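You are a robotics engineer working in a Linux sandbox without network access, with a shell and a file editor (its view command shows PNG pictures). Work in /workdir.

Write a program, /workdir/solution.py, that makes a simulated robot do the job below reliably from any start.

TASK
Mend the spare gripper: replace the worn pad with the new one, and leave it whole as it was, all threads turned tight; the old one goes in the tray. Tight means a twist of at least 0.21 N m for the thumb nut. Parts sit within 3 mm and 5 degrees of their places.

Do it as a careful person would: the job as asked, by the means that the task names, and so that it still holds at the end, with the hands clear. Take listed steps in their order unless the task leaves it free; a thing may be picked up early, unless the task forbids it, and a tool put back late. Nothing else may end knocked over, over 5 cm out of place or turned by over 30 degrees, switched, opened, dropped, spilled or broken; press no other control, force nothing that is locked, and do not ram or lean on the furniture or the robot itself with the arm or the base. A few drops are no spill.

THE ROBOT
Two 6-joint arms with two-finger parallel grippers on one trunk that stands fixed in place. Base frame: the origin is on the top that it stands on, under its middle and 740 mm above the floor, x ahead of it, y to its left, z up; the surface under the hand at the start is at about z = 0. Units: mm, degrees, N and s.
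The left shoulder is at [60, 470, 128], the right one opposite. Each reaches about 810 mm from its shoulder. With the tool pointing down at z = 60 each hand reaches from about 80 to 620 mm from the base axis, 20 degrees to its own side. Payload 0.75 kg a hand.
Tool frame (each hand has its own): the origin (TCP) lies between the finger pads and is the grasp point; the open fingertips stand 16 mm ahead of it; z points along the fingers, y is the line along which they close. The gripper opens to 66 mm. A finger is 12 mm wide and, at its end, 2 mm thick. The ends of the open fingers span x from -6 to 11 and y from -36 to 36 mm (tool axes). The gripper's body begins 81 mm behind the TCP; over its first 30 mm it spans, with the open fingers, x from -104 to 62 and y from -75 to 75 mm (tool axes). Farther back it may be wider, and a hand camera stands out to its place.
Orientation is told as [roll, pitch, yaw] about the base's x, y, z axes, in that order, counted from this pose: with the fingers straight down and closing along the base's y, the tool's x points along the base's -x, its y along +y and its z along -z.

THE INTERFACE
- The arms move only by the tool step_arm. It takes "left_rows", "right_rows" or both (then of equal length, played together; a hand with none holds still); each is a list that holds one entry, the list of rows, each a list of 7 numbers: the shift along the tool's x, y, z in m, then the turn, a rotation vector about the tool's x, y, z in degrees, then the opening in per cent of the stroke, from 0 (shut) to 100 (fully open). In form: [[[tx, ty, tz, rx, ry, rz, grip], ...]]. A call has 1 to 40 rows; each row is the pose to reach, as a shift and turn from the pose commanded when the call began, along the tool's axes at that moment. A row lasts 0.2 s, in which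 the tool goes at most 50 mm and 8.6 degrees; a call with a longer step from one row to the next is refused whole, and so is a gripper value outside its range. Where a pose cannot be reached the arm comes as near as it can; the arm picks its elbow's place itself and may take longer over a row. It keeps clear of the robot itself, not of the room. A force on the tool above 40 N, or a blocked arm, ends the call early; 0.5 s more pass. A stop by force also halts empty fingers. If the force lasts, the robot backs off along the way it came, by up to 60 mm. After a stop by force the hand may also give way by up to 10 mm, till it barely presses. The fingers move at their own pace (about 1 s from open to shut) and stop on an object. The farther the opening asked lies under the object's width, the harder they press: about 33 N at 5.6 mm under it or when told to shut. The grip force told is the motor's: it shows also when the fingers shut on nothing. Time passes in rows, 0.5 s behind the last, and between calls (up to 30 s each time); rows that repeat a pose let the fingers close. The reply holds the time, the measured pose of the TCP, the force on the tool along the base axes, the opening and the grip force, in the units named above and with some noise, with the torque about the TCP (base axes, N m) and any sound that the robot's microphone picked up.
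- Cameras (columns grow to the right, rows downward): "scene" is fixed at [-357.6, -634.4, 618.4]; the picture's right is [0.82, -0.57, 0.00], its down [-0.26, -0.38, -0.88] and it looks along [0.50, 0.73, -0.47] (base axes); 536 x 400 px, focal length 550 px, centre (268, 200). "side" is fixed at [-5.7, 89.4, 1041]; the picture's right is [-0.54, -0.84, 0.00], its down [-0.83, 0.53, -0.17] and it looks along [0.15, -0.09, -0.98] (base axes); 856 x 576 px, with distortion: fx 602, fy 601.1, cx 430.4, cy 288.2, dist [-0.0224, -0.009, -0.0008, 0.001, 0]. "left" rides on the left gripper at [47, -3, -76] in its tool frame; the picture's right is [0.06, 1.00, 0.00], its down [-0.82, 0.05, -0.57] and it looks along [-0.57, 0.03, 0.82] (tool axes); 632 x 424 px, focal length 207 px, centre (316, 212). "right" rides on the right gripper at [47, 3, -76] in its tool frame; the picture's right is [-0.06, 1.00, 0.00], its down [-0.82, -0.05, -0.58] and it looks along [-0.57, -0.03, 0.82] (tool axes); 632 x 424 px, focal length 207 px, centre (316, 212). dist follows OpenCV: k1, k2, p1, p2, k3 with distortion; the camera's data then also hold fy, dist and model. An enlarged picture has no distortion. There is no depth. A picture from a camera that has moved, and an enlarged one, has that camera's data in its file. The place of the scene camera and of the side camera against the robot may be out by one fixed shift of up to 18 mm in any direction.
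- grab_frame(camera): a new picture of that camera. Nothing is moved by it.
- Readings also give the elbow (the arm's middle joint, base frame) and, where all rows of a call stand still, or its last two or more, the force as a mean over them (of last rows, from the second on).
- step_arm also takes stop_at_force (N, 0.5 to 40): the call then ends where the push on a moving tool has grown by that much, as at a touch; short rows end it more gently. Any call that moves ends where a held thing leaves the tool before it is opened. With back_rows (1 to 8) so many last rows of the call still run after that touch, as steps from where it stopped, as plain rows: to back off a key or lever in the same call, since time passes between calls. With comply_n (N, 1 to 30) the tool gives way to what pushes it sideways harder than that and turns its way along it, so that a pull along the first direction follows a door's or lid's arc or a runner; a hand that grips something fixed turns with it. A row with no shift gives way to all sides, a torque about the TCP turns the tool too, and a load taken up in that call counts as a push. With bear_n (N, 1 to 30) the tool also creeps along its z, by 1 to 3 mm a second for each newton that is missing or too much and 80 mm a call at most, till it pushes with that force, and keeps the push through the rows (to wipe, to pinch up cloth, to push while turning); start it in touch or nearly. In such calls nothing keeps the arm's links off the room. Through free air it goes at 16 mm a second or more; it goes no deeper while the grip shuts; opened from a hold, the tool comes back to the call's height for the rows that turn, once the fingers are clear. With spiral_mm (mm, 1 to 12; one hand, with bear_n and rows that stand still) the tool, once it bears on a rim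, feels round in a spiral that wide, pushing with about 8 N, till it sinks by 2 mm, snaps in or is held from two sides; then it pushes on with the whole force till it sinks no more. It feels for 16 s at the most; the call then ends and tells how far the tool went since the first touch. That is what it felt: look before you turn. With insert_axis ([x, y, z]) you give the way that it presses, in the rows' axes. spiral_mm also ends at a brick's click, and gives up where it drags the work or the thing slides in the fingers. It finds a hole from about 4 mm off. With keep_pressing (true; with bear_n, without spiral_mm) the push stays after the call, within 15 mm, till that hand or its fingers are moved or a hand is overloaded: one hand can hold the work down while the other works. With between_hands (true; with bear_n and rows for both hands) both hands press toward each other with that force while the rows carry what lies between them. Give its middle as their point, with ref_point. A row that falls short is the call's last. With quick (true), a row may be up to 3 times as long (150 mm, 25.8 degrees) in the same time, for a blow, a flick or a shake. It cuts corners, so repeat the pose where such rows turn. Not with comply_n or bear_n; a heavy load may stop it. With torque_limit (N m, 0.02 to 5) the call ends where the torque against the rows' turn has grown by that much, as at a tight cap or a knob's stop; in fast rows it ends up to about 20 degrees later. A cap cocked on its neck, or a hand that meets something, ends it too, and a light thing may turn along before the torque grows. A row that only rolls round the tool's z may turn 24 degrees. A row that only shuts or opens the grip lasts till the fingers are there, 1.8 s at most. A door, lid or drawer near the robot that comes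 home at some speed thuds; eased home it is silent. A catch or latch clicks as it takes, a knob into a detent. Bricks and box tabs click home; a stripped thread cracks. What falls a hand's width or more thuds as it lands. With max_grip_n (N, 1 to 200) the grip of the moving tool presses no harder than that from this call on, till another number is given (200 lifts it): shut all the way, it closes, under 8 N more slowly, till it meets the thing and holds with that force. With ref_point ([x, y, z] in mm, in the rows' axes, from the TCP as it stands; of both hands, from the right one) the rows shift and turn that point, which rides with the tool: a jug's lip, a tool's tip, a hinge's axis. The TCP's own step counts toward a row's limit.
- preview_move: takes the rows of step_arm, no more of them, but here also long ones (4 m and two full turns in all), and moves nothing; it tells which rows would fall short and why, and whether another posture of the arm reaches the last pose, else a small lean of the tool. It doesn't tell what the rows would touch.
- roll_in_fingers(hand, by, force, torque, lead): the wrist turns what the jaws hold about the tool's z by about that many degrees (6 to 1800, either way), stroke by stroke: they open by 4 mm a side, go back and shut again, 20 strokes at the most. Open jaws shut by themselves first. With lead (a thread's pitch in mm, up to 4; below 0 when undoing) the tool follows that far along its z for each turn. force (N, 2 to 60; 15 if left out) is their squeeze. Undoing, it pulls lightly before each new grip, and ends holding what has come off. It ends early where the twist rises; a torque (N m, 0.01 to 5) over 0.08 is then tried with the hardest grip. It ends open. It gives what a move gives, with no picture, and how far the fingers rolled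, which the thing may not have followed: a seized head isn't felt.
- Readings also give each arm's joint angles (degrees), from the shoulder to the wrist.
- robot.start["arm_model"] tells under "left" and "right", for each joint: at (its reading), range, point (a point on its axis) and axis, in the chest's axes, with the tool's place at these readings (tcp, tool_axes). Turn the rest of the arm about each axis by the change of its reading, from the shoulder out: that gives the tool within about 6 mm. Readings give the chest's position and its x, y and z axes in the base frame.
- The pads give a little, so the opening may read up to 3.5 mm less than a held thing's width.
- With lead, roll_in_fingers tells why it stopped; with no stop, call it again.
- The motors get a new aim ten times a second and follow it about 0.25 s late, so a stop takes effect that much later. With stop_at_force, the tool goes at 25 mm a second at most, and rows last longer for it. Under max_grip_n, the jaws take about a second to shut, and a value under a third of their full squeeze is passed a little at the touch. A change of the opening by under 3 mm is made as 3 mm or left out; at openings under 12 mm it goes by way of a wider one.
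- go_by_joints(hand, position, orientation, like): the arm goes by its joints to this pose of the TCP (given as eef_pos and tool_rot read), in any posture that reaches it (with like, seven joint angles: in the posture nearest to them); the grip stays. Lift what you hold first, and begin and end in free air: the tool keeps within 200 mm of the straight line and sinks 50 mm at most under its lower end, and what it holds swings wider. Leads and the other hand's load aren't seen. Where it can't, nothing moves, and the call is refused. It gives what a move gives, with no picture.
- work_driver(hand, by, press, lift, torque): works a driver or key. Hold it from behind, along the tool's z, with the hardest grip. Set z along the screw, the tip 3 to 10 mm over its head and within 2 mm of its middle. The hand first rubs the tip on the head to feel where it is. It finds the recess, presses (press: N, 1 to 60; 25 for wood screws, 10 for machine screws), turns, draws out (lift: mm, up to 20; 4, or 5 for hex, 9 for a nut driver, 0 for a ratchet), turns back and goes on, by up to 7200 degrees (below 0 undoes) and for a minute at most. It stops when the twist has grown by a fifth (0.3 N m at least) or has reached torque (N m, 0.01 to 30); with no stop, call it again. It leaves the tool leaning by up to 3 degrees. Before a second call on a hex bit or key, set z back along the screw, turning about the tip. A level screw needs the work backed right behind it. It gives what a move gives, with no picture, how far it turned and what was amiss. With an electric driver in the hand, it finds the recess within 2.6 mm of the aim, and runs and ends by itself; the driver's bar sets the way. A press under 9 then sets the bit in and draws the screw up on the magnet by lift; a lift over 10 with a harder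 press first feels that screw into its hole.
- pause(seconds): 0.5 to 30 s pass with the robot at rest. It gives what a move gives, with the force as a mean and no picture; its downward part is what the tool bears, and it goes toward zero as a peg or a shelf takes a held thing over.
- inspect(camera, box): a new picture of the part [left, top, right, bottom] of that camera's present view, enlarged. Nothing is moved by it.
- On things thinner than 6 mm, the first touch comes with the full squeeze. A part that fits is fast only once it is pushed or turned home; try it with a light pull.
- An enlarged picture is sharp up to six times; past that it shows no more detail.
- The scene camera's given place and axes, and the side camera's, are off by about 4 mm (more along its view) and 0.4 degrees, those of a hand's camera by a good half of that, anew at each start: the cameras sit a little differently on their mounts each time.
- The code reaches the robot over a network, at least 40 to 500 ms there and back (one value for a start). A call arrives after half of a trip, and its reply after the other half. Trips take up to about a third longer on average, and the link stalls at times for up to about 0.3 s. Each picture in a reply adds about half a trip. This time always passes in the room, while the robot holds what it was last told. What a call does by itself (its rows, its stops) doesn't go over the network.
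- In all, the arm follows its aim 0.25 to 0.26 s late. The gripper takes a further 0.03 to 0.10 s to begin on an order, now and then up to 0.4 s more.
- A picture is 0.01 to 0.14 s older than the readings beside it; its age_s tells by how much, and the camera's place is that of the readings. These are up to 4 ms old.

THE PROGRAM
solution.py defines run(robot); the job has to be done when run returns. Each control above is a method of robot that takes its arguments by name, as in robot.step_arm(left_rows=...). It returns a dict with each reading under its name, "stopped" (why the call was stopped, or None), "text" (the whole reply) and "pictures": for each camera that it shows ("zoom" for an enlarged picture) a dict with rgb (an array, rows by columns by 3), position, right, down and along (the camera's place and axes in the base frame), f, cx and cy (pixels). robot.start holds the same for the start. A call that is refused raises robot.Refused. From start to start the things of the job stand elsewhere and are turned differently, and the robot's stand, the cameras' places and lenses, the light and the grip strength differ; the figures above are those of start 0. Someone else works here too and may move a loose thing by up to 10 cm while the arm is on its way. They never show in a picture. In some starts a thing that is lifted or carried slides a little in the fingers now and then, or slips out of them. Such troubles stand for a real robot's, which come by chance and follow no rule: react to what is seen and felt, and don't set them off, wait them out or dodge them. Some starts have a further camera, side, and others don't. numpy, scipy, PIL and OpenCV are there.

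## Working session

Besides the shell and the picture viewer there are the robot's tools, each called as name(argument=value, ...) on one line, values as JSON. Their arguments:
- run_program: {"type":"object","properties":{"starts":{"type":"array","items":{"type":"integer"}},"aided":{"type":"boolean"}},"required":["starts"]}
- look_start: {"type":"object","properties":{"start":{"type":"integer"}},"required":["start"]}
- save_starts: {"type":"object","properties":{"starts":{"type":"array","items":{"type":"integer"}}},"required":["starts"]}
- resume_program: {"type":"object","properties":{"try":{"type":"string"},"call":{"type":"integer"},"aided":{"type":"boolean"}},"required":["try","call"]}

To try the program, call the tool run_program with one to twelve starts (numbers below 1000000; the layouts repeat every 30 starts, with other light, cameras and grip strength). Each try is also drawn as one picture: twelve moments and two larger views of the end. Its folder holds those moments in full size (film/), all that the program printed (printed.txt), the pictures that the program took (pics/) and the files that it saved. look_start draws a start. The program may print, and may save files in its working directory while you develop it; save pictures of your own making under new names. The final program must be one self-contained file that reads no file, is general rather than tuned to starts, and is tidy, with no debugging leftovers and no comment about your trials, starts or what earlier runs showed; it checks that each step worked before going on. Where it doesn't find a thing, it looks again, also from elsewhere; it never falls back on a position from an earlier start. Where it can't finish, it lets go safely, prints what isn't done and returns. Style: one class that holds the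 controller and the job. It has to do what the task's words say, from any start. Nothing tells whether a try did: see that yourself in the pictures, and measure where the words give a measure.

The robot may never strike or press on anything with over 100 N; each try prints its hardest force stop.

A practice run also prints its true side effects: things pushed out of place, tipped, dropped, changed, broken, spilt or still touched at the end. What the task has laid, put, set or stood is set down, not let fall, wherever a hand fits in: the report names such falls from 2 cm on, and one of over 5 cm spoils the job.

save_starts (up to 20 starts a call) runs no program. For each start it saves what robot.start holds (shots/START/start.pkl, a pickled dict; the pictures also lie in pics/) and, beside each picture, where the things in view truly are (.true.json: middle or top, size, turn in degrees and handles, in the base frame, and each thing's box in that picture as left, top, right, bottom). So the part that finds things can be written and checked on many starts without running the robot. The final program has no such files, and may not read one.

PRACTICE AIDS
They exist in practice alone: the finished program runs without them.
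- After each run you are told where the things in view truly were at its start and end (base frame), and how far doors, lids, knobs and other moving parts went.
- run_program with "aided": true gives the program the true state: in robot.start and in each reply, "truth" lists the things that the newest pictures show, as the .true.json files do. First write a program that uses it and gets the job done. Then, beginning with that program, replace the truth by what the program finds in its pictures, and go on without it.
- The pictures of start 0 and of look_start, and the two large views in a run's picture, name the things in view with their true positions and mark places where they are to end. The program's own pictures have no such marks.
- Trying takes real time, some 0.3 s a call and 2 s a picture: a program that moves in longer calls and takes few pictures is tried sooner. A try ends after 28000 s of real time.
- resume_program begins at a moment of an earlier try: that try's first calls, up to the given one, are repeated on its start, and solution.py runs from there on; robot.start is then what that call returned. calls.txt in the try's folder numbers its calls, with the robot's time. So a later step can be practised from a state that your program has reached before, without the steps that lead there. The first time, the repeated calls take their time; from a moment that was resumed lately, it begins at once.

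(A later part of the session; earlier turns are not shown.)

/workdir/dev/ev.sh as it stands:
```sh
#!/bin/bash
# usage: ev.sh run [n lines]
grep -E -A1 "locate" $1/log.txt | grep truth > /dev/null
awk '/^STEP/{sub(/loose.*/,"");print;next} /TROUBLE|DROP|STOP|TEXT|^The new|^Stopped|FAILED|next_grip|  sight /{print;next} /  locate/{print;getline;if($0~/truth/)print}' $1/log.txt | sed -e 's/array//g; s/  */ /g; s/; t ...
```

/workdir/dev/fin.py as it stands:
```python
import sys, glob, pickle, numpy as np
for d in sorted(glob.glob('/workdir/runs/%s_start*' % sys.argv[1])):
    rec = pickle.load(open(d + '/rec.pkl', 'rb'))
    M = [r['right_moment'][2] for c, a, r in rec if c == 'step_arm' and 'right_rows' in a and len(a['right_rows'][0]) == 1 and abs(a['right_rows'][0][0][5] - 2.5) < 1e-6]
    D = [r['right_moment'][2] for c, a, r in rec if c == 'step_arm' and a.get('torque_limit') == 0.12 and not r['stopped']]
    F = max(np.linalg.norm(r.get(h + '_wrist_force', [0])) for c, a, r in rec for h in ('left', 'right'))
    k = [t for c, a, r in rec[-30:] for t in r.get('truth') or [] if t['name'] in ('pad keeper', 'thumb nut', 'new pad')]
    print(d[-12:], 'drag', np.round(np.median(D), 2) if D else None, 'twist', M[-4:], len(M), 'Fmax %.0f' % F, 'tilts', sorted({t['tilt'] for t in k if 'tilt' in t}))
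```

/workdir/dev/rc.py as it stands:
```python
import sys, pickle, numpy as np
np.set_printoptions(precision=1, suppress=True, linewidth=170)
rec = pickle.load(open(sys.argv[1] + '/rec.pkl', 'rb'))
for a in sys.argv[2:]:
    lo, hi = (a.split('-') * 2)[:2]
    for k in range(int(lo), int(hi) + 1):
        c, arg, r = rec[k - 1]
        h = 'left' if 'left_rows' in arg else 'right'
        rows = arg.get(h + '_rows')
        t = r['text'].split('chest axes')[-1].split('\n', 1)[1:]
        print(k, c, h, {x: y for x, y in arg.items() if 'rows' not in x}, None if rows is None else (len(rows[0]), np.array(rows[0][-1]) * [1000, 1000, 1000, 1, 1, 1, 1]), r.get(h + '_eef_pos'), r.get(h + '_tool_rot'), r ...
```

```bash
cd /workdir && grep "next_grip\|locate\|TROUBLE\|truth new" runs/039_start61/log.txt | cut -c1-200 | head -60; python dev/fin.py 039; cat dev/chaos.py
```

```text
  next_grip new pad right GRIP 2s yaw 90 tilt 135 (array([ 260., -482.,   52.]), 'tilt 180')
     truth new pad [262.0, -449.0, 14.0] -90.0 115 mine-true [-1.8   0.66  0.23] yaw 0.3 tilt 115.2
  next_grip new pad right GRIP 2s yaw 90 tilt 135 (array([ 260., -482.,   52.]), 'tilt 180')
     truth new pad [262.0, -450.0, 55.0] -90.0 115 mine-true [-1.57  1.32  0.21] yaw 0.4 tilt 114.9
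     truth new pad [261.0, -476.0, 91.0] 90.0 179 mine-true [-1.26  0.75  0.42] yaw 0.2 tilt 179.8
  locate new pad [ 261.42 -474.11   25.  ] (array([ 260.67, -478.46,   27.38]), 'yaw 179.5 tilt 179.8') 8 [0.94, 0.93, 0.66, 0.52] cpu 12 fit 24
     truth new pad [262.0, -475.0, 26.0] 89.0 180 mine-true [-1.28  1.04  0.38] yaw 0.5 tilt 179.8
  next_grip new pad right GRIP 2s yaw -90 tilt 135 (array([ 317.65, -497.65,   18.53]), 'tilt 100')
     truth new pad [262.0, -475.0, 26.0] 89.0 180 mine-true [-1.96  0.56 -0.2 ] yaw 0.8 tilt 179.9
  next_grip new pad right GRIP 2s yaw -90 tilt 135 (array([ 317.65, -497.65,   18.53]), 'tilt 100')
     truth new pad [263.0, -476.0, 66.0] 89.0 180 mine-true [-2.09  0.28  0.13] yaw 0.8 tilt 179.4
     truth new pad [300.0, -479.0, 86.0] 133.0 101 mine-true [-1.33  1.32 -0.52] yaw 1.4 tilt 100.4
  locate new pad [ 298.64 -482.59   25.  ] (array([ 298.95, -478.81,   11.81]), 'yaw 63.7 tilt 89.9') 8 [0.94, 0.92, 0.86, 0.85] cpu 13 fit 34
     truth new pad [300.0, -480.0, 17.0] -45.0 90 mine-true [-1.76  1.9  -0.69] yaw 18.7 tilt 89.9
  next_grip new pad right GRIP 0s yaw -90 tilt 45 None
     truth new pad [300.0, -480.0, 17.0] -45.0 90 mine-true [-2.51  0.59 -0.86] yaw 114.2 tilt 90.1
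  next_grip new pad right GRIP 0s yaw -90 tilt 45 None
     truth new pad [299.0, -481.0, 58.0] -166.0 90 mine-true [-1.81  0.11 -1.  ] yaw -25.8 tilt 90.3
     truth new pad [270.0, -85.0, 120.0] -90.0 1 mine-true [-2.02  0.77  0.88] yaw 0.1 tilt 0.8
  next_grip keeper right GRIP 0s yaw 90 tilt 0 None
  next_grip keeper right GRIP 0s yaw 90 tilt 0 None
  next_grip nut right GRIP 1s yaw 90 tilt 0 None
  next_grip nut right GRIP 1s yaw 90 tilt 0 None
/039_start61 drag 0.07 twist [0.26, 0.3, 0.38, 0.43] 5 Fmax 18 tilts [0]
def run(robot):
    m = Dev(robot); m.chaos = 5; m.rng = np.random.default_rng(int(abs(np.sum(m.now['left_eef_pos'])) * 10) + SEED); m.left_to_go = None
    try: m.run()
    except TooLong: print('Stopped: too long')
    finally: m.save()
SEED = 0
```

```bash
cd /workdir && grep -n "chaos" -B1 -A12 dev/wrap.py | head -60; cat dev/tr.sh; cat build.sh
```

```text
90-        super().gauge_joints(view, rig); log('  zero', view['hand'], self.zero[view['hand']], 'rig', self.rig[:2, 3], '%.2f' % yaw_of(self.rig))
91:    chaos = 0
92-    def carry(self, hand, name, T):
93-        super().carry(hand, name, T); self.left_to_go = None
94:        if self.chaos and self.rng.random() < 0.6:
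95-            self.left_to_go = self.rng.uniform(25, 110) if self.rng.random() < 0.85 else self.rng.uniform(110, 250)
96-    def send(self, hand, rows, aim, **kw):
97:        if self.chaos and hand in self.held and self.left_to_go is not None and 'bear_n' not in kw:
98-            P = np.vstack([np.zeros(3), np.array(rows)[:, :3] * 1000]); d = np.cumsum(np.linalg.norm(np.diff(P, axis=0), axis=1))
99-            if d[-1] > self.left_to_go:
100:                k = int(np.argmax(d > self.left_to_go)); self.chaos -= 1; self.left_to_go = None; name = self.held.pop(hand)[0]
101-                R = [list(map(float, r)) for r in rows] + [list(map(float, rows[-1]))] * 3; g = 100 * (self.now[hand + '_opening'] + 8) / 66
102-                self.call('step_arm', **{hand + '_rows': [[r + [0 if i < k else g] for i, r in enumerate(R[:k + 3][:40])]]})
103-                self.call('step_arm', **{hand + '_rows': [[[0, 0, 0, 0, 0, 0, 0]] * 2]})
104-                last = R[:k + 3][:40][-1]; T = self.forward(hand, self.aim[hand])[0] @ pose(np.multiply(last[:3], 1000), last[3:])
105-                self.aim[hand] = self.solve(hand, T, self.angles(hand)); self.active = hand
106-                log('DROP', name, self.tool(hand)[:3, 3]); raise Trouble(f'the {name} has slipped (let fall)')
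107-            self.left_to_go -= d[-1]
108-        r = super().send(hand, rows, aim, **kw)
109-        if r: log('  STOP', self.ncall, r, self.now[hand + '_wrist_force'])
110-        tail = self.now['text'].split('chest axes')[-1].split('\n', 1)[1:]
111-        if tail and tail[0].strip() and tail[0].strip() != r: log('  TEXT', self.ncall, tail[0].strip()[:300])
112-        return r
#!/bin/bash
# usage: tr.sh NNN  -> troubles per start
for d in $(ls -d /workdir/runs/$1_start* | sort -V); do echo "== ${d##*start}: $(/workdir/dev/ev.sh $d 900 | grep -E "TROUBLE|STOP|DRAG|^Stopped" | grep -v -E "torque grew|sank and bears" | sed -e 's/TROUBLE //; s/ has slipped out of the fingers/ SLIP/; s/ has slipped (let fall)/ DROP/; s/ next_grip \(.*\) DRAG.*/drag \1/; s/stopped in row.*force on the tool.*got/force/; s/the //' | uniq | tr '\n' ';' | cut -c1-${2:-600}) $(grep -c 'at_seat.*False' $d/log.txt | sed 's/^0$//')"; done
#!/bin/bash
# usage: build.sh dev/test.py
cd /workdir
cat src/a_geom.py src/b_vis.py src/[c-y]_*.py > dev/lib.py
if [ -n "$1" ]; then cat dev/lib.py dev/wrap.py "$@" > solution.py; else cat dev/lib.py src/z_run.py > solution.py; fi
python -m py_compile solution.py && wc -l solution.py
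```

```bash
cd /workdir && sed -i 's/m.chaos = 5/m.chaos = 4/; s/^SEED = 0/SEED = 7/' dev/chaos.py && grep -n "MAXCALLS" dev/wrap.py | head -3 && ./build.sh dev/chaos.py
```

```text
11:MAXCALLS = 900
19:        if self.ncall > MAXCALLS: log('FAILED too long'); raise TooLong
1949 solution.py
```

run_program(starts=[100,101,102,103,104,105,106,107,108,109,110,111], aided=true)

```text
start 100: the program ran to its end; ended at 1092 s after 525 calls; force stops 1, the hardest at 40 N; side effects: none; picture: runs/040_start100/film.png
truly, at the start (base frame, mm): finger pad middle [220.0, 74.0, 88.0], turned 90.0 degrees; pad keeper middle [220.0, 112.0, 93.0], turned 90.0 degrees; new pad middle [124.0, 178.0, 26.0], turned -94.0 degrees; pad keeper middle [220.0, -72.0, 93.0], turned -90.0 degrees; thumb nut middle [220.0, 118.0, 107.0], turned -90.0 degrees; thumb nut middle [220.0, -78.0, 107.0], turned -90.0 degrees; worn pad middle [220.0, -34.0, 88.0], turned -90.0 degrees; scrap tray top [122.0, -177.0, 4.0], turned -56.0 degrees; leaflet middle [453.0, -9.0, 133.0], turned -92.0 degrees; tray middle [122.0, -177.0, 15.0], turned -56.0 degrees
truly, at the end (base frame, mm): finger pad middle [220.0, 74.0, 88.0], turned 90.0 degrees; pad keeper middle [220.0, 112.0, 93.0], turned 90.0 degrees; new pad middle [220.0, -34.0, 88.0], turned -91.0 degrees; pad keeper middle [220.0, -72.0, 93.0], turned -90.0 degrees; thumb nut middle [220.0, 118.0, 107.0], turned -90.0 degrees; thumb nut middle [220.0, -78.0, 107.0], turned 27.0 degrees; worn pad middle [129.0, -175.0, 30.0], turned 33.0 degrees; scrap tray top [122.0, -177.0, 4.0], turned -56.0 degrees; tray middle [122.0, -177.0, 15.0], turned -56.0 degrees
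The new pad is in, the nut is tight and the worn pad is in the tray.

start 101: the program ran to its end; ended at 960 s after 454 calls; force stops 0; side effects: none; picture: runs/040_start101/film.png
truly, at the start (base frame, mm): finger pad middle [320.0, 74.0, 88.0], turned 90.0 degrees; pad keeper middle [320.0, 112.0, 93.0], turned 90.0 degrees; new pad middle [116.0, 183.0, 26.0], turned -141.0 degrees; pad keeper middle [320.0, -72.0, 93.0], turned -90.0 degrees; thumb nut middle [320.0, 118.0, 107.0], turned -90.0 degrees; thumb nut middle [320.0, -78.0, 107.0], turned -90.0 degrees; worn pad middle [320.0, -34.0, 88.0], turned -90.0 degrees; scrap tray top [320.0, -236.0, 4.0], turned -90.0 degrees; tray middle [320.0, -236.0, 15.0], turned -90.0 degrees; leaflet middle [594.0, -39.0, 133.0], turned -79.0 degrees
truly, at the end (base frame, mm): finger pad middle [320.0, 74.0, 88.0], turned 90.0 degrees; pad keeper middle [320.0, 112.0, 93.0], turned 90.0 degrees; new pad middle [320.0, -34.0, 88.0], turned -89.0 degrees; pad keeper middle [320.0, -72.0, 93.0], turned -90.0 degrees; thumb nut middle [320.0, 118.0, 107.0], turned -90.0 degrees; thumb nut middle [320.0, -78.0, 107.0], turned 177.0 degrees; worn pad middle [323.0, -235.0, 30.0], turned 0.0 degrees; scrap tray top [320.0, -236.0, 4.0], turned -90.0 degrees; tray middle [320.0, -236.0, 15.0], turned -90.0 degrees
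The new pad is in, the nut is tight and the worn pad is in the tray.

start 102: the program ran to its end; ended at 1117 s after 474 calls; force stops 0; side effects: grip nut right on the floor; picture: runs/040_start102/film.png
truly, at the start (base frame, mm): finger pad middle [270.0, 124.0, 88.0], turned 90.0 degrees; pad keeper middle [270.0, 162.0, 93.0], turned 90.0 degrees; new pad middle [140.0, 55.0, 26.0], turned 31.0 degrees; pad keeper middle [270.0, -22.0, 93.0], turned -90.0 degrees; thumb nut middle [270.0, 168.0, 107.0], turned -90.0 degrees; thumb nut middle [270.0, -28.0, 107.0], turned -90.0 degrees; worn pad middle [270.0, 16.0, 88.0], turned -90.0 degrees; scrap tray top [279.0, -213.0, 4.0], turned -107.0 degrees; leaflet middle [496.0, -54.0, 133.0], turned -86.0 degrees; tray middle [279.0, -213.0, 15.0], turned -107.0 degrees
truly, at the end (base frame, mm): finger pad middle [270.0, 124.0, 88.0], turned 90.0 degrees; pad keeper middle [270.0, 162.0, 93.0], turned 90.0 degrees; new pad middle [140.0, 55.0, 26.0], turned 31.0 degrees; pad keeper middle [270.0, -22.0, 93.0], turned -90.0 degrees; thumb nut middle [270.0, 168.0, 107.0], turned -90.0 degrees; thumb nut middle [719.0, -1331.0, -731.0], turned -138.0 degrees; worn pad middle [270.0, 16.0, 88.0], turned -90.0 degrees; scrap tray top [279.0, -213.0, 4.0], turned -107.0 degrees; tray middle [279.0, -213.0, 15.0], turned -107.0 degrees
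Stopped, because the nut was not found. Not done: the worn pad is not in the tray; the new pad is not on the jaw; the nut is not on the jaw; the nut has not been tightened.

start 103: the program ran to its end; ended at 1253 s after 587 calls; force stops 0; side effects: none; picture: runs/040_start103/film.png
truly, at the start (base frame, mm): finger pad middle [270.0, 124.0, 88.0], turned 90.0 degrees; pad keeper middle [270.0, 162.0, 93.0], turned 90.0 degrees; new pad middle [108.0, 55.0, 26.0], turned -121.0 degrees; pad keeper middle [270.0, -22.0, 93.0], turned -90.0 degrees; thumb nut middle [270.0, 168.0, 107.0], turned -90.0 degrees; thumb nut middle [270.0, -28.0, 107.0], turned -90.0 degrees; worn pad middle [270.0, 16.0, 88.0], turned -90.0 degrees; scrap tray top [236.0, -203.0, 4.0], turned -60.0 degrees; leaflet middle [511.0, -21.0, 133.0], turned -93.0 degrees; tray middle [236.0, -203.0, 15.0], turned -60.0 degrees
truly, at the end (base frame, mm): finger pad middle [270.0, 124.0, 88.0], turned 90.0 degrees; pad keeper middle [270.0, 162.0, 93.0], turned 90.0 degrees; new pad middle [270.0, 16.0, 88.0], turned -90.0 degrees; pad keeper middle [270.0, -22.0, 93.0], turned -91.0 degrees; thumb nut middle [270.0, 168.0, 107.0], turned -90.0 degrees; thumb nut middle [270.0, -28.0, 107.0], turned -59.0 degrees; worn pad middle [241.0, -199.0, 30.0], turned 30.0 degrees; scrap tray top [236.0, -202.0, 4.0], turned -60.0 degrees; tray middle [236.0, -202.0, 15.0], turned -60.0 degrees
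The new pad is in, the nut is tight and the worn pad is in the tray.

start 104: the program ran to its end; ended at 2021 s after 686 calls; force stops 0; side effects: none; picture: runs/040_start104/film.png
truly, at the start (base frame, mm): finger pad middle [220.0, 124.0, 88.0], turned 90.0 degrees; pad keeper middle [220.0, 162.0, 93.0], turned 90.0 degrees; new pad middle [260.0, 379.0, 26.0], turned 164.0 degrees; pad keeper middle [220.0, -22.0, 93.0], turned -90.0 degrees; thumb nut middle [220.0, 168.0, 107.0], turned -90.0 degrees; thumb nut middle [220.0, -28.0, 107.0], turned -90.0 degrees; worn pad middle [220.0, 16.0, 88.0], turned -90.0 degrees; scrap tray top [139.0, -194.0, 4.0], turned -65.0 degrees; work gloves middle [552.0, 509.0, 13.0], turned -102.0 degrees; leaflet middle [464.0, 77.0, 133.0], turned -82.0 degrees; tray middle [139.0, -194.0, 15.0], turned -65.0 degrees
truly, at the end (base frame, mm): finger pad middle [220.0, 124.0, 88.0], turned 89.0 degrees; pad keeper middle [220.0, 162.0, 93.0], turned 90.0 degrees; new pad middle [220.0, 15.0, 88.0], turned -90.0 degrees; pad keeper middle [220.0, -22.0, 93.0], turned -90.0 degrees; thumb nut middle [220.0, 168.0, 107.0], turned -90.0 degrees; thumb nut middle [220.0, -28.0, 107.0], turned -126.0 degrees; worn pad middle [119.0, -205.0, 18.0], turned 34.0 degrees; scrap tray top [118.0, -207.0, 4.0], turned -55.0 degrees; tray middle [118.0, -207.0, 15.0], turned -55.0 degrees; leaflet middle [464.0, 77.0, 133.0], turned -82.0 degrees
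The new pad is in, the nut is tight and the worn pad is in the tray.

start 105: the program ran to its end; ended at 1133 s after 503 calls; force stops 0; side effects: none; picture: runs/040_start105/film.png
truly, at the start (base frame, mm): finger pad middle [270.0, 124.0, 88.0], turned 90.0 degrees; pad keeper middle [270.0, 162.0, 93.0], turned 90.0 degrees; new pad middle [147.0, 136.0, 26.0], turned -134.0 degrees; pad keeper middle [270.0, -22.0, 93.0], turned -90.0 degrees; thumb nut middle [270.0, 168.0, 107.0], turned -90.0 degrees; thumb nut middle [270.0, -28.0, 107.0], turned -90.0 degrees; worn pad middle [270.0, 16.0, 88.0], turned -90.0 degrees; scrap tray top [155.0, -194.0, 4.0], turned -119.0 degrees; tray middle [155.0, -194.0, 15.0], turned -119.0 degrees; leaflet middle [572.0, 40.0, 133.0], turned -79.0 degrees
truly, at the end (base frame, mm): finger pad middle [270.0, 124.0, 88.0], turned 90.0 degrees; pad keeper middle [270.0, 162.0, 93.0], turned 90.0 degrees; new pad middle [270.0, 16.0, 88.0], turned -90.0 degrees; pad keeper middle [270.0, -22.0, 93.0], turned -90.0 degrees; thumb nut middle [270.0, 168.0, 107.0], turned -90.0 degrees; thumb nut middle [270.0, -28.0, 107.0], turned -136.0 degrees; worn pad middle [159.0, -196.0, 30.0], turned -28.0 degrees; scrap tray top [155.0, -194.0, 4.0], turned -119.0 degrees; tray middle [155.0, -194.0, 15.0], turned -119.0 degrees
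The new pad is in, the nut is tight and the worn pad is in the tray.

start 106: the program ran to its end; ended at 845 s after 403 calls; force stops 0; side effects: none; picture: runs/040_start106/film.png
truly, at the start (base frame, mm): finger pad middle [270.0, 74.0, 88.0], turned 90.0 degrees; pad keeper middle [270.0, 112.0, 93.0], turned 90.0 degrees; new pad middle [215.0, 257.0, 26.0], turned 124.0 degrees; pad keeper middle [270.0, -72.0, 93.0], turned -90.0 degrees; thumb nut middle [270.0, 118.0, 107.0], turned -90.0 degrees; thumb nut middle [270.0, -78.0, 107.0], turned -90.0 degrees; worn pad middle [270.0, -34.0, 88.0], turned -90.0 degrees; scrap tray top [265.0, -290.0, 4.0], turned -72.0 degrees; leaflet middle [572.0, -35.0, 133.0], turned -94.0 degrees; tray middle [265.0, -290.0, 15.0], turned -72.0 degrees
truly, at the end (base frame, mm): finger pad middle [270.0, 74.0, 88.0], turned 90.0 degrees; pad keeper middle [270.0, 112.0, 93.0], turned 90.0 degrees; new pad middle [270.0, -35.0, 88.0], turned -90.0 degrees; pad keeper middle [270.0, -72.0, 93.0], turned -91.0 degrees; thumb nut middle [270.0, 118.0, 107.0], turned -90.0 degrees; thumb nut middle [270.0, -78.0, 107.0], turned -88.0 degrees; worn pad middle [271.0, -285.0, 30.0], turned 18.0 degrees; scrap tray top [265.0, -290.0, 4.0], turned -72.0 degrees; tray middle [265.0, -290.0, 15.0], turned -72.0 degrees
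The new pad is in, the nut is tight and the worn pad is in the tray.

start 107: the program ran to its end; ended at 958 s after 464 calls; force stops 0; side effects: none; picture: runs/040_start107/film.png
truly, at the start (base frame, mm): finger pad middle [270.0, 124.0, 88.0], turned 90.0 degrees; pad keeper middle [270.0, 162.0, 93.0], turned 90.0 degrees; new pad middle [351.0, 5.0, 26.0], turned 169.0 degrees; pad keeper middle [270.0, -22.0, 93.0], turned -90.0 degrees; thumb nut middle [270.0, 168.0, 107.0], turned -90.0 degrees; thumb nut middle [270.0, -28.0, 107.0], turned -90.0 degrees; worn pad middle [270.0, 16.0, 88.0], turned -90.0 degrees; scrap tray top [163.0, -220.0, 4.0], turned -104.0 degrees; leaflet middle [501.0, 7.0, 133.0], turned -89.0 degrees; tray middle [163.0, -220.0, 15.0], turned -104.0 degrees
truly, at the end (base frame, mm): finger pad middle [270.0, 124.0, 88.0], turned 90.0 degrees; pad keeper middle [270.0, 162.0, 93.0], turned 90.0 degrees; new pad middle [270.0, 16.0, 88.0], turned -90.0 degrees; pad keeper middle [270.0, -22.0, 93.0], turned -90.0 degrees; thumb nut middle [270.0, 168.0, 107.0], turned -90.0 degrees; thumb nut middle [270.0, -28.0, 107.0], turned -68.0 degrees; worn pad middle [170.0, -222.0, 30.0], turned -14.0 degrees; scrap tray top [163.0, -220.0, 4.0], turned -104.0 degrees; tray middle [163.0, -220.0, 15.0], turned -104.0 degrees
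The new pad is in, the nut is tight and the worn pad is in the tray.

start 108: the program ran to its end; ended at 1920 s after 812 calls; force stops 0; side effects: none; picture: runs/040_start108/film.png
truly, at the start (base frame, mm): finger pad middle [320.0, 124.0, 88.0], turned 90.0 degrees; pad keeper middle [320.0, 162.0, 93.0], turned 90.0 degrees; new pad middle [417.0, 67.0, 26.0], turned 180.0 degrees; pad keeper middle [320.0, -22.0, 93.0], turned -90.0 degrees; thumb nut middle [320.0, 168.0, 107.0], turned -90.0 degrees; thumb nut middle [320.0, -28.0, 107.0], turned -90.0 degrees; worn pad middle [320.0, 16.0, 88.0], turned -90.0 degrees; scrap tray top [278.0, -216.0, 4.0], turned -126.0 degrees; tray middle [278.0, -216.0, 15.0], turned -126.0 degrees; leaflet middle [637.0, 96.0, 133.0], turned -86.0 degrees
truly, at the end (base frame, mm): finger pad middle [320.0, 124.0, 88.0], turned 90.0 degrees; pad keeper middle [320.0, 162.0, 93.0], turned 90.0 degrees; new pad middle [320.0, 16.0, 88.0], turned -90.0 degrees; pad keeper middle [320.0, -22.0, 93.0], turned -90.0 degrees; thumb nut middle [320.0, 168.0, 107.0], turned -90.0 degrees; thumb nut middle [320.0, -28.0, 107.0], turned 56.0 degrees; worn pad middle [284.0, -220.0, 30.0], turned -36.0 degrees; scrap tray top [278.0, -216.0, 4.0], turned -126.0 degrees; tray middle [278.0, -216.0, 15.0], turned -126.0 degrees
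The new pad is in, the nut is tight and the worn pad is in the tray.

start 109: the program ran to its end; ended at 1404 s after 425 calls; force stops 0; side effects: none; picture: runs/040_start109/film.png
truly, at the start (base frame, mm): finger pad middle [170.0, 74.0, 88.0], turned 90.0 degrees; pad keeper middle [170.0, 112.0, 93.0], turned 90.0 degrees; new pad middle [70.0, 147.0, 26.0], turned 55.0 degrees; pad keeper middle [170.0, -72.0, 93.0], turned -90.0 degrees; thumb nut middle [170.0, 118.0, 107.0], turned -90.0 degrees; thumb nut middle [170.0, -78.0, 107.0], turned -90.0 degrees; worn pad middle [170.0, -34.0, 88.0], turned -90.0 degrees; scrap tray top [228.0, -249.0, 4.0], turned -97.0 degrees; leaflet middle [478.0, -67.0, 133.0], turned -84.0 degrees; tray middle [228.0, -249.0, 15.0], turned -97.0 degrees; work gloves middle [502.0, 459.0, 13.0], turned -102.0 degrees
truly, at the end (base frame, mm): finger pad middle [170.0, 74.0, 88.0], turned 90.0 degrees; pad keeper middle [170.0, 112.0, 93.0], turned 90.0 degrees; new pad middle [70.0, 147.0, 26.0], turned 55.0 degrees; pad keeper middle [68.0, -262.0, 5.0], turned -89.0 degrees; thumb nut middle [170.0, 118.0, 107.0], turned -90.0 degrees; thumb nut middle [67.0, -183.0, 9.0], turned 15.0 degrees; worn pad middle [73.0, 4.0, 14.0], turned -100.0 degrees; scrap tray top [228.0, -249.0, 4.0], turned -97.0 degrees; tray middle [228.0, -249.0, 15.0], turned -97.0 degrees; work gloves middle [502.0, 459.0, 13.0], turned -102.0 degrees; leaflet middle [478.0, -67.0, 133.0], turned -84.0 degrees
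Stopped, because the worn pad lies where neither hand can take it. Not done: the worn pad is not in the tray; the new pad is not on the jaw; the keeper is not on the jaw; the nut is not on the jaw; the nut has not been tightened.

start 110: the program ran to its end; ended at 1151 s after 526 calls; force stops 0; side effects: none; picture: runs/040_start110/film.png
truly, at the start (base frame, mm): finger pad middle [270.0, 124.0, 88.0], turned 90.0 degrees; pad keeper middle [270.0, 162.0, 93.0], turned 90.0 degrees; new pad middle [184.0, 48.0, 26.0], turned -61.0 degrees; pad keeper middle [270.0, -22.0, 93.0], turned -90.0 degrees; thumb nut middle [270.0, 168.0, 107.0], turned -90.0 degrees; thumb nut middle [270.0, -28.0, 107.0], turned -90.0 degrees; worn pad middle [270.0, 16.0, 88.0], turned -90.0 degrees; scrap tray top [335.0, -215.0, 4.0], turned -81.0 degrees; tray middle [335.0, -215.0, 15.0], turned -81.0 degrees; leaflet middle [565.0, 114.0, 133.0], turned -78.0 degrees
truly, at the end (base frame, mm): finger pad middle [270.0, 124.0, 88.0], turned 90.0 degrees; pad keeper middle [270.0, 162.0, 93.0], turned 90.0 degrees; new pad middle [270.0, 16.0, 88.0], turned -90.0 degrees; pad keeper middle [270.0, -22.0, 93.0], turned -90.0 degrees; thumb nut middle [270.0, 168.0, 107.0], turned -90.0 degrees; thumb nut middle [270.0, -28.0, 107.0], turned -67.0 degrees; worn pad middle [331.0, -212.0, 21.0], turned 17.0 degrees; scrap tray top [335.0, -215.0, 4.0], turned -81.0 degrees; tray middle [335.0, -215.0, 15.0], turned -81.0 degrees
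The new pad is in, the nut is tight and the worn pad is in the tray.

start 111: the program ran to its end; ended at 954 s after 467 calls; force stops 0; side effects: none; picture: runs/040_start111/film.png
truly, at the start (base frame, mm): finger pad middle [270.0, 74.0, 88.0], turned 90.0 degrees; pad keeper middle [270.0, 112.0, 93.0], turned 90.0 degrees; new pad middle [125.0, 282.0, 26.0], turned 20.0 degrees; pad keeper middle [270.0, -72.0, 93.0], turned -90.0 degrees; thumb nut middle [270.0, 118.0, 107.0], turned -90.0 degrees; thumb nut middle [270.0, -78.0, 107.0], turned -90.0 degrees; worn pad middle [270.0, -34.0, 88.0], turned -90.0 degrees; scrap tray top [268.0, -224.0, 4.0], turned -88.0 degrees; leaflet middle [457.0, -12.0, 133.0], turned -86.0 degrees; tray middle [268.0, -224.0, 15.0], turned -88.0 degrees
truly, at the end (base frame, mm): finger pad middle [270.0, 74.0, 88.0], turned 90.0 degrees; pad keeper middle [270.0, 112.0, 93.0], turned 90.0 degrees; new pad middle [270.0, -35.0, 88.0], turned -90.0 degrees; pad keeper middle [270.0, -72.0, 93.0], turned -90.0 degrees; thumb nut middle [270.0, 118.0, 107.0], turned -90.0 degrees; thumb nut middle [270.0, -78.0, 107.0], turned 178.0 degrees; worn pad middle [272.0, -222.0, 30.0], turned 2.0 degrees; scrap tray top [268.0, -223.0, 4.0], turned -88.0 degrees; tray middle [268.0, -223.0, 15.0], turned -88.0 degrees
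The new pad is in, the nut is tight and the worn pad is in the tray.
```

```bash
cd /workdir; dev/tr.sh 040 900; python dev/fin.py 040
```

```text
== 100: 80 nut DROP;108 keeper DROP;187 new pad DROP;211 new pad DROP; STOP 253 stopped in row 11 (left hand): force on the tool passed its limit at 40 N (the readings are from after the stop) [-0.7, 2.5, 3.9];253 left arm was stopped: stopped in row 11 (left hand): the force on the tool passed its limit at 40 N (the readings are from after the stop); 
== 101: 119 worn pad DROP;145 worn pad DROP;174 worn pad DROP;304 keeper DROP; 
== 102: 78 nut DROP;129 nut was not found;178 nut was not found;227 nut was not found;276 nut was not found;325 nut was not found;374 nut was not found;423 nut was not found;472 nut was not found;Stopped, because nut was not found. Not done: the worn pad is not in the tray; the new pad is not on the jaw; the nut is not on the jaw; the nut has not been tightened.; 
== 103: 103 keeper DROP;116 keeper lies where neither hand can take it;139 keeper SLIP;drag keeper right; STOP 174 it did not get where it was sent [0.1, 0.7, 1.2];drag keeper right; STOP 194 it did not get where it was sent [1.6, 1.9, 0.4];225 worn pad DROP;285 new pad DROP;355 new pad does not go down to its seat;417 keeper DROP; 
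== 104: 75 nut DROP;99 keeper DROP;147 worn pad DROP;173 worn pad DROP;drag worn pad right; STOP 192 it did not get where it was sent [0.5, 2.9, 0.7];drag worn pad right; STOP 212 it did not get where it was sent [1.6, 4.4, 1.0];drag worn pad right; STOP 235 it did not get where it was sent [1.2, 3.4, 0.4];drag worn pad right; STOP 256 it did not get where it was sent [0.9, 4.6, -0.3];drag worn pad right; STOP 276 it did not get where it was sent [2.1, 2.1, 1.4];drag worn pad right; STOP 303 it did not get where it was sent [-0.3, 2.5, 0.4];drag worn pad right; STOP 337 it did not get where it was sent [1.2, 4.8, 0.9];drag worn pad right; STOP 377 it did not get where it was sent [0.2, 1.0, 0.8];drag worn pad right; STOP 398 it did not get where it was sent [1.3, 4.0, 0.1]; 
== 105: 87 nut DROP;113 keeper DROP;137 worn pad DROP;158 worn pad DROP;drag keeper right;333 right hand has no clear way to [ -32. -137. 60.]; 
== 106: 93 keeper DROP;145 new pad DROP;170 new pad DROP;197 new pad DROP; 
== 107: 75 nut DROP;99 keeper DROP;152 worn pad DROP;203 new pad DROP; 
== 108: 76 nut SLIP;105 keeper DROP;134 keeper DROP;160 worn pad DROP;drag worn pad right; STOP 180 it did not get where it was sent [1.5, 3.0, -0.3];drag worn pad right; STOP 249 it did not get where it was sent [-5.8, -5.9, 7.8];drag worn pad right; STOP 278 it did not get where it was sent [-0.3, 0.0, 0.6];drag worn pad right; STOP 325 it did not get where it was sent [2.6, 7.2, 4.9];360 worn pad DROP;459 new pad SLIP; STOP 552 it did not get where it was sent [0.8, -1.7, -1.6];552 left arm was stopped: it did not get where it was sent; STOP 571 stopped in row 7 (right hand): held thing left the tool [0.2, -0.1, -1.9];572 keeper SLIP;693 nut SLIP; 
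== 109: 120 worn pad DROP;drag worn pad right; STOP 139 it did not get where it was sent [-0.1, -0.1, 0.8];drag worn pad right; STOP 187 it did not get where it was sent [0.3, 0.4, 1.2];drag worn pad right; STOP 214 it did not get where it was sent [0.7, 0.2, 0.5];drag worn pad right; STOP 234 force [0.5, -1.1, 1.4]; STOP 235 it did not get where it was sent [-0.3, -0.2, 0.6];drag worn pad right; STOP 256 it did not get where it was sent [0.7, 0.0, 0.2];drag worn pad right; STOP 277 it did not get where it was sent [-0.2, -0.7, 1.0];drag worn pad right; STOP 300 it did not get where it was sent [-0.3, -0.1, 1.1];drag worn pad right; STOP 325 it did not get where it was sent [-0.3, 1.0, 0.0];338 worn pad lies where neither hand can take it;350 worn pad lies where neither hand can take it;362 worn pad lies where neither hand can take it;374 worn pad lies where neither hand can take it;386 worn pad 
== 110: 98 keeper DROP;127 worn pad DROP;210 new pad SLIP;241 new pad DROP;263 new pad SLIP;drag keeper right;361 keeper DROP; 
== 111: 73 nut DROP; STOP 101 stopped in row 5 (right hand): held thing left the tool [0.6, 1.6, 2.2];104 nut DROP;205 new pad DROP;231 new pad DROP;258 new pad SLIP; 
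040_start100 drag 0.06 twist [0.22, 0.31, 0.38, 0.41] 5 Fmax 17 tilts [0]
040_start101 drag 0.04 twist [0.13, 0.28, 0.43, 0.46] 13 Fmax 18 tilts [0]
040_start102 drag None twist [] 0 Fmax 17 tilts [0]
040_start103 drag 0.08 twist [0.23, 0.3, 0.36, 0.43] 4 Fmax 16 tilts [0]
040_start104 drag 0.04 twist [0.29, 0.36, 0.4, 0.42] 7 Fmax 20 tilts [0]
040_start105 drag 0.06 twist [0.15, 0.19, 0.37, 0.43] 11 Fmax 18 tilts [0]
040_start106 drag 0.06 twist [0.21, 0.25, 0.36, 0.41] 12 Fmax 14 tilts [0]
040_start107 drag 0.06 twist [0.26, 0.36, 0.38, 0.46] 6 Fmax 14 tilts [0]
040_start108 drag 0.06 twist [0.29, 0.31, 0.41, 0.47] 4 Fmax 13 tilts [0, 180]
040_start109 drag None twist [] 0 Fmax 23 tilts [0]
040_start110 drag 0.06 twist [0.28, 0.29, 0.38, 0.41] 6 Fmax 19 tilts [0, 180]
040_start111 drag 0.08 twist [0.28, 0.31, 0.39, 0.44] 5 Fmax 15 tilts [0]
```

```bash
cd /workdir && grep -v "^  fit\|settle" runs/040_start100/log.txt | grep -B22 -A10 "STOP 253" | cut -c1-230; python dev/rc.py runs/040_start100 246-256 | cut -c1-200
```

```text
     truth new pad [125.0, 184.0, 65.0] -94.0 1 mine-true [ 7.34 -1.51 -1.52] yaw -0.7 tilt 0.2
=== checkpoint s15 209 t 433.6 real 631
STEP [] held {'left': 'new pad'} loose {'nut': [182.0, -340.0, 3.0], 'keeper': [220.0, -274.0, 0.0], 'worn pad': [131.0, -180.0, 2.0], 'tray': [132.0, -179.0, 1.0]} binned True
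DROP new pad [132.18 193.45 186.13]
TROUBLE 211 the new pad has slipped (let fall)
=== checkpoint t15 211 t 438.6 real 638
Trying again: the new pad has slipped (let fall).
=== checkpoint s16 212 t 439.9 real 639
STEP [] held {} loose {'nut': [182.0, -340.0, 3.0], 'keeper': [220.0, -274.0, 0.0], 'worn pad': [131.0, -180.0, 2.0], 'tray': [132.0, -179.0, 1.0]} binned True
  make_out 0.84
  locate new pad [137.78 222.92  25.  ] (array([135.35, 233.77,  11.36]), 'yaw 145.7 tilt 90.2') 8 [0.92, 0.87, 0.85, 0.71] cpu 14 fit 63
     truth new pad [127.0, 235.0, 17.0] -94.0 90 mine-true [ 8.44 -0.22 -1.15] yaw 149.7 tilt 90.2
=== checkpoint s17 223 t 455.2 real 721
STEP [] held {} loose {'nut': [182.0, -340.0, 3.0], 'keeper': [220.0, -274.0, 0.0], 'worn pad': [131.0, -180.0, 2.0], 'tray': [132.0, -179.0, 1.0], 'new pad': [133.0, 209.0, 9.0]} binned True
  next_grip new pad left GRIP 9s yaw -90 tilt 45 (array([121.41,  58.59,   0.  ]), 'tilt 0')
  sight left new pad (array([133.14, 212.13,   8.62]), 'yaw -51.4 tilt 89.5')
     truth new pad [127.0, 235.0, 17.0] -94.0 90 mine-true [ 8.05  3.   -1.66] yaw -47.4 tilt 89.5
  next_grip new pad left GRIP 10s yaw -90 tilt 45 (array([121.41,  58.59,   0.  ]), 'tilt 0')
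  held True new pad [ 0.38 -1.65 46.27] tool z in part [ 0.13  0.78 -0.61] open 39.9
     truth new pad [127.0, 233.0, 54.0] -44.0 86 mine-true [ 6.56  0.73 -0.03] yaw -5.3 tilt 85.9
  held True new pad [ 0.45 -0.98 47.09] tool z in part [ 0.06  0.92 -0.39] open 39.4
     truth new pad [164.0, 78.0, 79.0] 143.0 19 mine-true [ 5.25 -0.49 -1.48] yaw 0.2 tilt 18.0
  STOP 253 stopped in row 11 (left hand): the force on the tool passed its limit at 40 N (the readings are from after the stop); the commanded pose is now the measured one [-0.7, 2.5, 3.9]
  TEXT 253 stops so far: 1, the hardest at 40 N
stopped in row 11 (left hand): the force on the tool passed its limit at 40 N (the readings are from after the stop); the commanded pose is now the measured one
TROUBLE 253 the left arm was stopped: stopped in row 11 (left hand): the force on the tool passed its limit at 40 N (the readings are from after the stop); the commanded pose is now the measured one
=== checkpoint t17 253 t 539.0 real 870
Trying again: the left arm was stopped: stopped in row 11 (left hand): the force on the tool passed its limit at 40 N (the readings are from after the stop); the commanded pose is now the measured one.
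  TEXT 254 stops so far: 1, the hardest at 40 N
  TEXT 256 stops so far: 1, the hardest at 40 N
=== checkpoint s18 256 t 543.6 real 876
STEP [] held {'left': 'new pad'} loose {'nut': [182.0, -340.0, 3.0], 'keeper': [220.0, -274.0, 0.0], 'worn pad': [131.0, -180.0, 2.0], 'tray': [132.0, -179.0, 1.0]} binned True
  TEXT 257 stops so far: 1, the hardest at 40 N
246 step_arm left {} (2, array([0., 0., 0., 0., 0., 0., 0.])) [137.3, 253.8, 30.1] [7.2, -40.0, -94.5] [1.0, 1.5, 0.6] 39.9 None 
247 preview_move left {} (1, array([-24.7,   4.1, -31.2,   0. ,   0. ,   0. , 100. ])) None None None None None 
248 step_arm left {'stop_at_force': 25} (12, array([-24.7,  -5.3, -34.1,   0.9,   5.4,  -6.7,   0. ])) [126.2, 259.6, 68.0] [0.4, -34.7, -86.3] [0.5, -0.1, -2.2] 39.9 None 
249 inspect right {'camera': 'left', 'box': [215, 117, 432, 262]} None None None None None None 
250 step_arm left {} (35, array([-162.8,   27.1,   69.9,  -16.5,   40. ,  136.1,    0. ])) [164.3, 83.4, 106.4] [1.5, 48.4, 144.0] [-3.2, -2.0, -1.3] 39.4 None 
251 grab_frame right {'camera': 'left'} None None None None None None 
252 inspect right {'camera': 'left', 'box': [223, 129, 422, 262]} None None None None None None 
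253 step_arm left {} (11, array([-56.4,   9.1,  29.2,   3.2,  17.9,   3.3,   0. ])) [152.3, 83.6, 63.7] [-9.9, 67.3, 134.8] [-0.7, 2.5, 3.9] 39.3 stopped in row 11 (left hand): the force on the tool p
stopped in row 11 (left hand): the force on the tool passed its limit at 40 N (the readings are from after the stop); the commanded pose is now the measured one
254 step_arm left {} (2, array([0., 0., 0., 0., 0., 0., 0.])) [152.3, 83.6, 63.7] [-9.9, 67.3, 134.8] [0.6, 1.4, 3.1] 39.3 None stops so far: 1, the hardest at 40 N
255 preview_move left {} (1, array([ 41.5,  -2.6, -17.3,   0. ,   0. ,   0. , 100. ])) None None None None None 
256 step_arm left {} (13, array([ 46.7,   1. , -21.6,  -1.4,  -1.5,  -0.7,   0. ])) [148.9, 84.4, 108.5] [-8.3, 65.3, 135.5] [0.0, -0.1, -2.5] 39.3 None stops so far: 1, the hardest at 40 N
```

```bash
cd /workdir && grep "next_grip\|truth worn\|STOP\|lower\|TROUBLE" runs/040_start104/log.txt | cut -c1-170 | sed -n '18,90p'; python dev/rc.py runs/040_start104 186-194 | cut -c1-220
```

```text
  STOP 192 it did not get where it was sent [0.5, 2.9, 0.7]
     truth worn pad [218.0, 70.0, 69.0] 8.0 90 mine-true [1.53 0.3  0.17] yaw -179.1 tilt 89.7
  next_grip worn pad right DRAG 1s yaw -88 tilt 90 (array([149.49,  44.33,  62.55]), 'tilt 90')
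     truth worn pad [218.0, 70.0, 69.0] 8.0 90 mine-true [1.05 0.5  2.12] yaw 173.8 tilt 90.0
  next_grip worn pad right DRAG 1s yaw -89 tilt 90 (array([148.94,  44.5 ,  64.6 ]), 'tilt 90')
  lower 1 [  0.95   0.8  -10.68  -0.32   0.04   0.03] F [-0.9, -1.5, 14.0] None
  STOP 212 it did not get where it was sent [1.6, 4.4, 1.0]
     truth worn pad [219.0, 75.0, 69.0] 102.0 90 mine-true [ 1.41 -0.06  0.05] yaw 38.2 tilt 90.6
  next_grip worn pad right DRAG 1s yaw -88 tilt 98 (array([290.5 ,  48.88,  62.82]), 'tilt 91')
     truth worn pad [219.0, 75.0, 69.0] 102.0 90 mine-true [0.92 0.32 0.21] yaw 39.2 tilt 90.5
  next_grip worn pad right DRAG 0s yaw -89 tilt 90 (array([150.05,  49.27,  62.93]), 'tilt 90')
  next_grip worn pad right DRAG 0s yaw -89 tilt 90 (array([150.05,  49.27,  62.93]), 'tilt 90')
     truth worn pad [219.0, 75.0, 69.0] 102.0 90 mine-true [ 0.46 -0.17 -0.5 ] yaw 44.6 tilt 90.3
  next_grip worn pad right DRAG 1s yaw -89 tilt 90 (array([149.56,  48.79,  62.14]), 'tilt 90')
  lower 1 [  1.17  -0.39 -13.38  -1.13   0.24   0.02] F [0.6, 2.3, 9.5] None
  STOP 235 it did not get where it was sent [1.2, 3.4, 0.4]
     truth worn pad [218.0, 74.0, 69.0] -118.0 90 mine-true [1.09 0.38 0.57] yaw -117.5 tilt 90.8
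  next_grip worn pad right DRAG 1s yaw -89 tilt 91 (array([149.14,  48.3 ,  63.44]), 'tilt 91')
     truth worn pad [218.0, 74.0, 69.0] -118.0 90 mine-true [1.18 1.59 1.49] yaw -122.8 tilt 90.4
  next_grip worn pad right DRAG 1s yaw -90 tilt 90 (array([149.19,  49.54,  64.18]), 'tilt 90')
  lower 1 [  1.6   -0.59 -11.51  -0.85  -0.02   0.12] F [-1.5, -0.8, 6.1] None
  STOP 256 it did not get where it was sent [0.9, 4.6, -0.3]
     truth worn pad [218.0, 77.0, 69.0] -89.0 90 mine-true [1.16 0.49 0.66] yaw -89.4 tilt 90.0
  next_grip worn pad right DRAG 1s yaw -89 tilt 97 (array([149.23,  51.49,  63.15]), 'tilt 90')
     truth worn pad [218.0, 77.0, 69.0] -89.0 90 mine-true [ 1.06  0.59 -0.49] yaw -90.9 tilt 90.0
  next_grip worn pad right DRAG 1s yaw -89 tilt 97 (array([149.14,  51.59,  62.01]), 'tilt 90')
  lower 1 [ -1.75  -0.02 -14.41  -0.96  -0.07   0.28] F [-1.2, -6.2, 11.2] None
  STOP 276 it did not get where it was sent [2.1, 2.1, 1.4]
     truth worn pad [218.0, 82.0, 69.0] -59.0 90 mine-true [ 1.3   0.14 -0.21] yaw -129.3 tilt 90.2
  next_grip worn pad right DRAG 1s yaw -45 tilt 90 (array([149.35,  56.13,  62.36]), 'tilt 90')
     truth worn pad [218.0, 82.0, 69.0] -102.0 90 mine-true [0.81 0.23 0.25] yaw -100.8 tilt 90.4
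  next_grip worn pad right DRAG 1s yaw -39 tilt 90 (array([148.77,  56.19,  62.93]), 'tilt 90')
  lower 7 [ 1.58  1.   -1.    0.59 -0.04  0.01] F [0.2, -1.7, 4.1] None
  STOP 303 it did not get where it was sent [-0.3, 2.5, 0.4]
     truth worn pad [219.0, 73.0, 69.0] -90.0 90 mine-true [1.11 0.88 0.26] yaw -133.8 tilt 90.9
  next_grip worn pad right DRAG 1s yaw 152 tilt 91 (array([150.  ,  47.79,  63.15]), 'tilt 91')
     truth worn pad [219.0, 73.0, 69.0] -90.0 90 mine-true [1.16 0.85 0.49] yaw 122.7 tilt 90.3
  next_grip worn pad right DRAG 1s yaw 130 tilt 90 (array([149.97,  47.82,  63.12]), 'tilt 90')
     truth worn pad [219.0, 73.0, 69.0] -90.0 90 mine-true [ 1.37  0.8  -0.01] yaw 117.0 tilt 90.0
  next_grip worn pad right DRAG 1s yaw 97 tilt 90 (array([150.18,  47.8 ,  62.51]), 'tilt 90')
  lower 1 [  1.39  -0.57 -12.92  -0.74   0.18  -0.22] F [-1.8, -3.7, 10.2] None
  STOP 337 it did not get where it was sent [1.2, 4.8, 0.9]
     truth worn pad [222.0, 76.0, 69.0] -94.0 90 mine-true [0.82 0.42 0.32] yaw 133.5 tilt 90.7
  next_grip worn pad right DRAG 1s yaw 90 tilt 98 (array([293.13,  50.34,  63.14]), 'tilt 91')
     truth worn pad [222.0, 76.0, 69.0] -94.0 90 mine-true [0.94 0.89 0.6 ] yaw 125.2 tilt 90.5
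  next_grip worn pad right DRAG 1s yaw 90 tilt 98 (array([293.23,  50.83,  63.34]), 'tilt 91')
  lower 1 [  3.83  -1.77 -13.65  -0.82   0.07  -0.32] F [-3.0, -7.9, 10.9] None
     truth worn pad [222.0, 80.0, 69.0] -157.0 90 mine-true [1.17 0.12 0.15] yaw -32.0 tilt 90.1
  next_grip worn pad right DRAG 1s yaw 90 tilt 103 (array([293.2 ,  54.12,  62.68]), 'tilt 90')
     truth worn pad [222.0, 80.0, 69.0] -157.0 90 mine-true [ 0.78  0.39 -0.26] yaw -26.7 tilt 90.0
  next_grip worn pad right DRAG 1s yaw 91 tilt 103 (array([292.76,  54.38,  62.26]), 'tilt 90')
  lower 1 [ -6.69   3.63 -14.15  -0.83   0.28   0.82] F [-0.2, -9.4, 17.4] None
  STOP 377 it did not get where it was sent [0.2, 1.0, 0.8]
     truth worn pad [217.0, 81.0, 72.0] -1.0 90 mine-true [1.05 0.31 0.68] yaw 1.3 tilt 90.3
  next_grip worn pad right DRAG 1s yaw 80 tilt 97 (array([146.37,  55.31,  66.39]), 'tilt 90')
     truth worn pad [217.0, 81.0, 72.0] -1.0 90 mine-true [ 0.53  0.69 -0.07] yaw 1.5 tilt 90.3
  next_grip worn pad right DRAG 1s yaw 80 tilt 97 (array([145.9 ,  55.69,  65.64]), 'tilt 90')
  lower 1 [ -9.61   3.57 -11.88  -0.66   0.25   1.11] F [0.1, -5.1, 13.5] None
  STOP 398 it did not get where it was sent [1.3, 4.0, 0.1]
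     truth worn pad [108.0, 129.0, 14.0] -71.0 115 mine-true [1.5  1.43 1.73] yaw -0.6 tilt 115.1
  next_grip worn pad left GRIP 0s yaw 90 tilt 90 None
     truth worn pad [108.0, 129.0, 14.0] -71.0 115 mine-true [-0.83 -1.62  2.84] yaw -0.7 tilt 115.2
  next_grip worn pad left GRIP 0s yaw 90 tilt 90 None
     truth worn pad [108.0, 127.0, 54.0] -73.0 116 mine-true [-0.69 -2.23  1.99] yaw 0.6 tilt 116.7
     truth worn pad [77.0, 124.0, 74.0] -46.0 113 mine-true [-0.23 -2.84  2.51] yaw -0.4 tilt 114.2
  lower 1 [-0.24 -0.52 -2.75  0.06  0.12  0.08] F [0.4, 0.1, 3.9] None
  next_grip worn pad right GRIP 1s yaw 90 tilt 120 None
     truth worn pad [80.0, 123.0, 14.0] -46.0 115 mine-true [1.6  1.02 1.42] yaw 0.3 tilt 115.5
  next_grip worn pad right GRIP 1s yaw -90 tilt 135 None
  next_grip worn pad right GRIP 1s yaw -90 tilt 135 None
     truth worn pad [80.0, 123.0, 14.0] -46.0 115 mine-true [1.39 1.58 1.61] yaw 0.4 tilt 115.3
  next_grip worn pad right GRIP 0s yaw -90 tilt 135 None
     truth worn pad [80.0, 121.0, 47.0] -49.0 116 mine-true [ 1.17  1.99 -0.06] yaw 0.5 tilt 115.8
186 step_arm right {} (3, array([  4.5, -36.7,  51.2,   2.5,  -6. ,  -0.7, 100. ])) [217.7, 64.3, 134.3] [0.9, -0.7, -87.0] [-0.9, -5.6, -1.1] 65.7 None 
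187 grab_frame right {'camera': 'right'} None None None None None None 
188 inspect right {'camera': 'right', 'box': [213, 71, 415, 206]} None None None None None None 
189 step_arm right {} (2, array([0., 0., 0., 0., 0., 0., 0.])) [218.0, 63.9, 133.3] [1.0, -1.0, -87.0] [-1.5, -6.3, -1.3] 0.0 None 
190 step_arm right {} (8, array([ 2.4,  0. , 21.5, -0.7,  1.7,  0.2,  0. ])) [218.5, 67.6, 102.3] [1.5, 0.2, -87.5] [2.0, 3.2, 1.3] 0.0 None 
191 step_arm right {'stop_at_force': 15} (6, array([-1.1,  0.8, 15. ,  0.2, -0.5, -0.3,  0. ])) [218.7, 68.8, 102.4] [2.0, 1.5, -87.3] [1.1, 2.0, 8.0] 0.0 None 
192 step_arm right {'bear_n': 5, 'insert_axis': [-0.023551016865208538, -0.009701644902879926, 0.9996755612151341]} (23, array([  3.7, -71.6, -16.2,   0.2,   0.6,   0.2,   0. ])) [149.5, 67.2, 68.4] [1.5, 1.0, -87.3] [0.
193 step_arm right {} (13, array([  2.2,   1.7, -53.6,  -0.2,   1. ,   0.2,   0. ])) [148.3, 65.5, 111.7] [1.5, 0.7, -87.4] [-0.6, 0.1, -1.7] 0.0 None 
194 step_arm right {} (28, array([ -34.1,    3.4, -101.1,    0.9,   -0. , -152.9,  100. ])) [146.3, 29.5, 211.0] [-1.0, -0.5, 65.4] [-0.9, 0.2, -1.1] 65.7 None 
```

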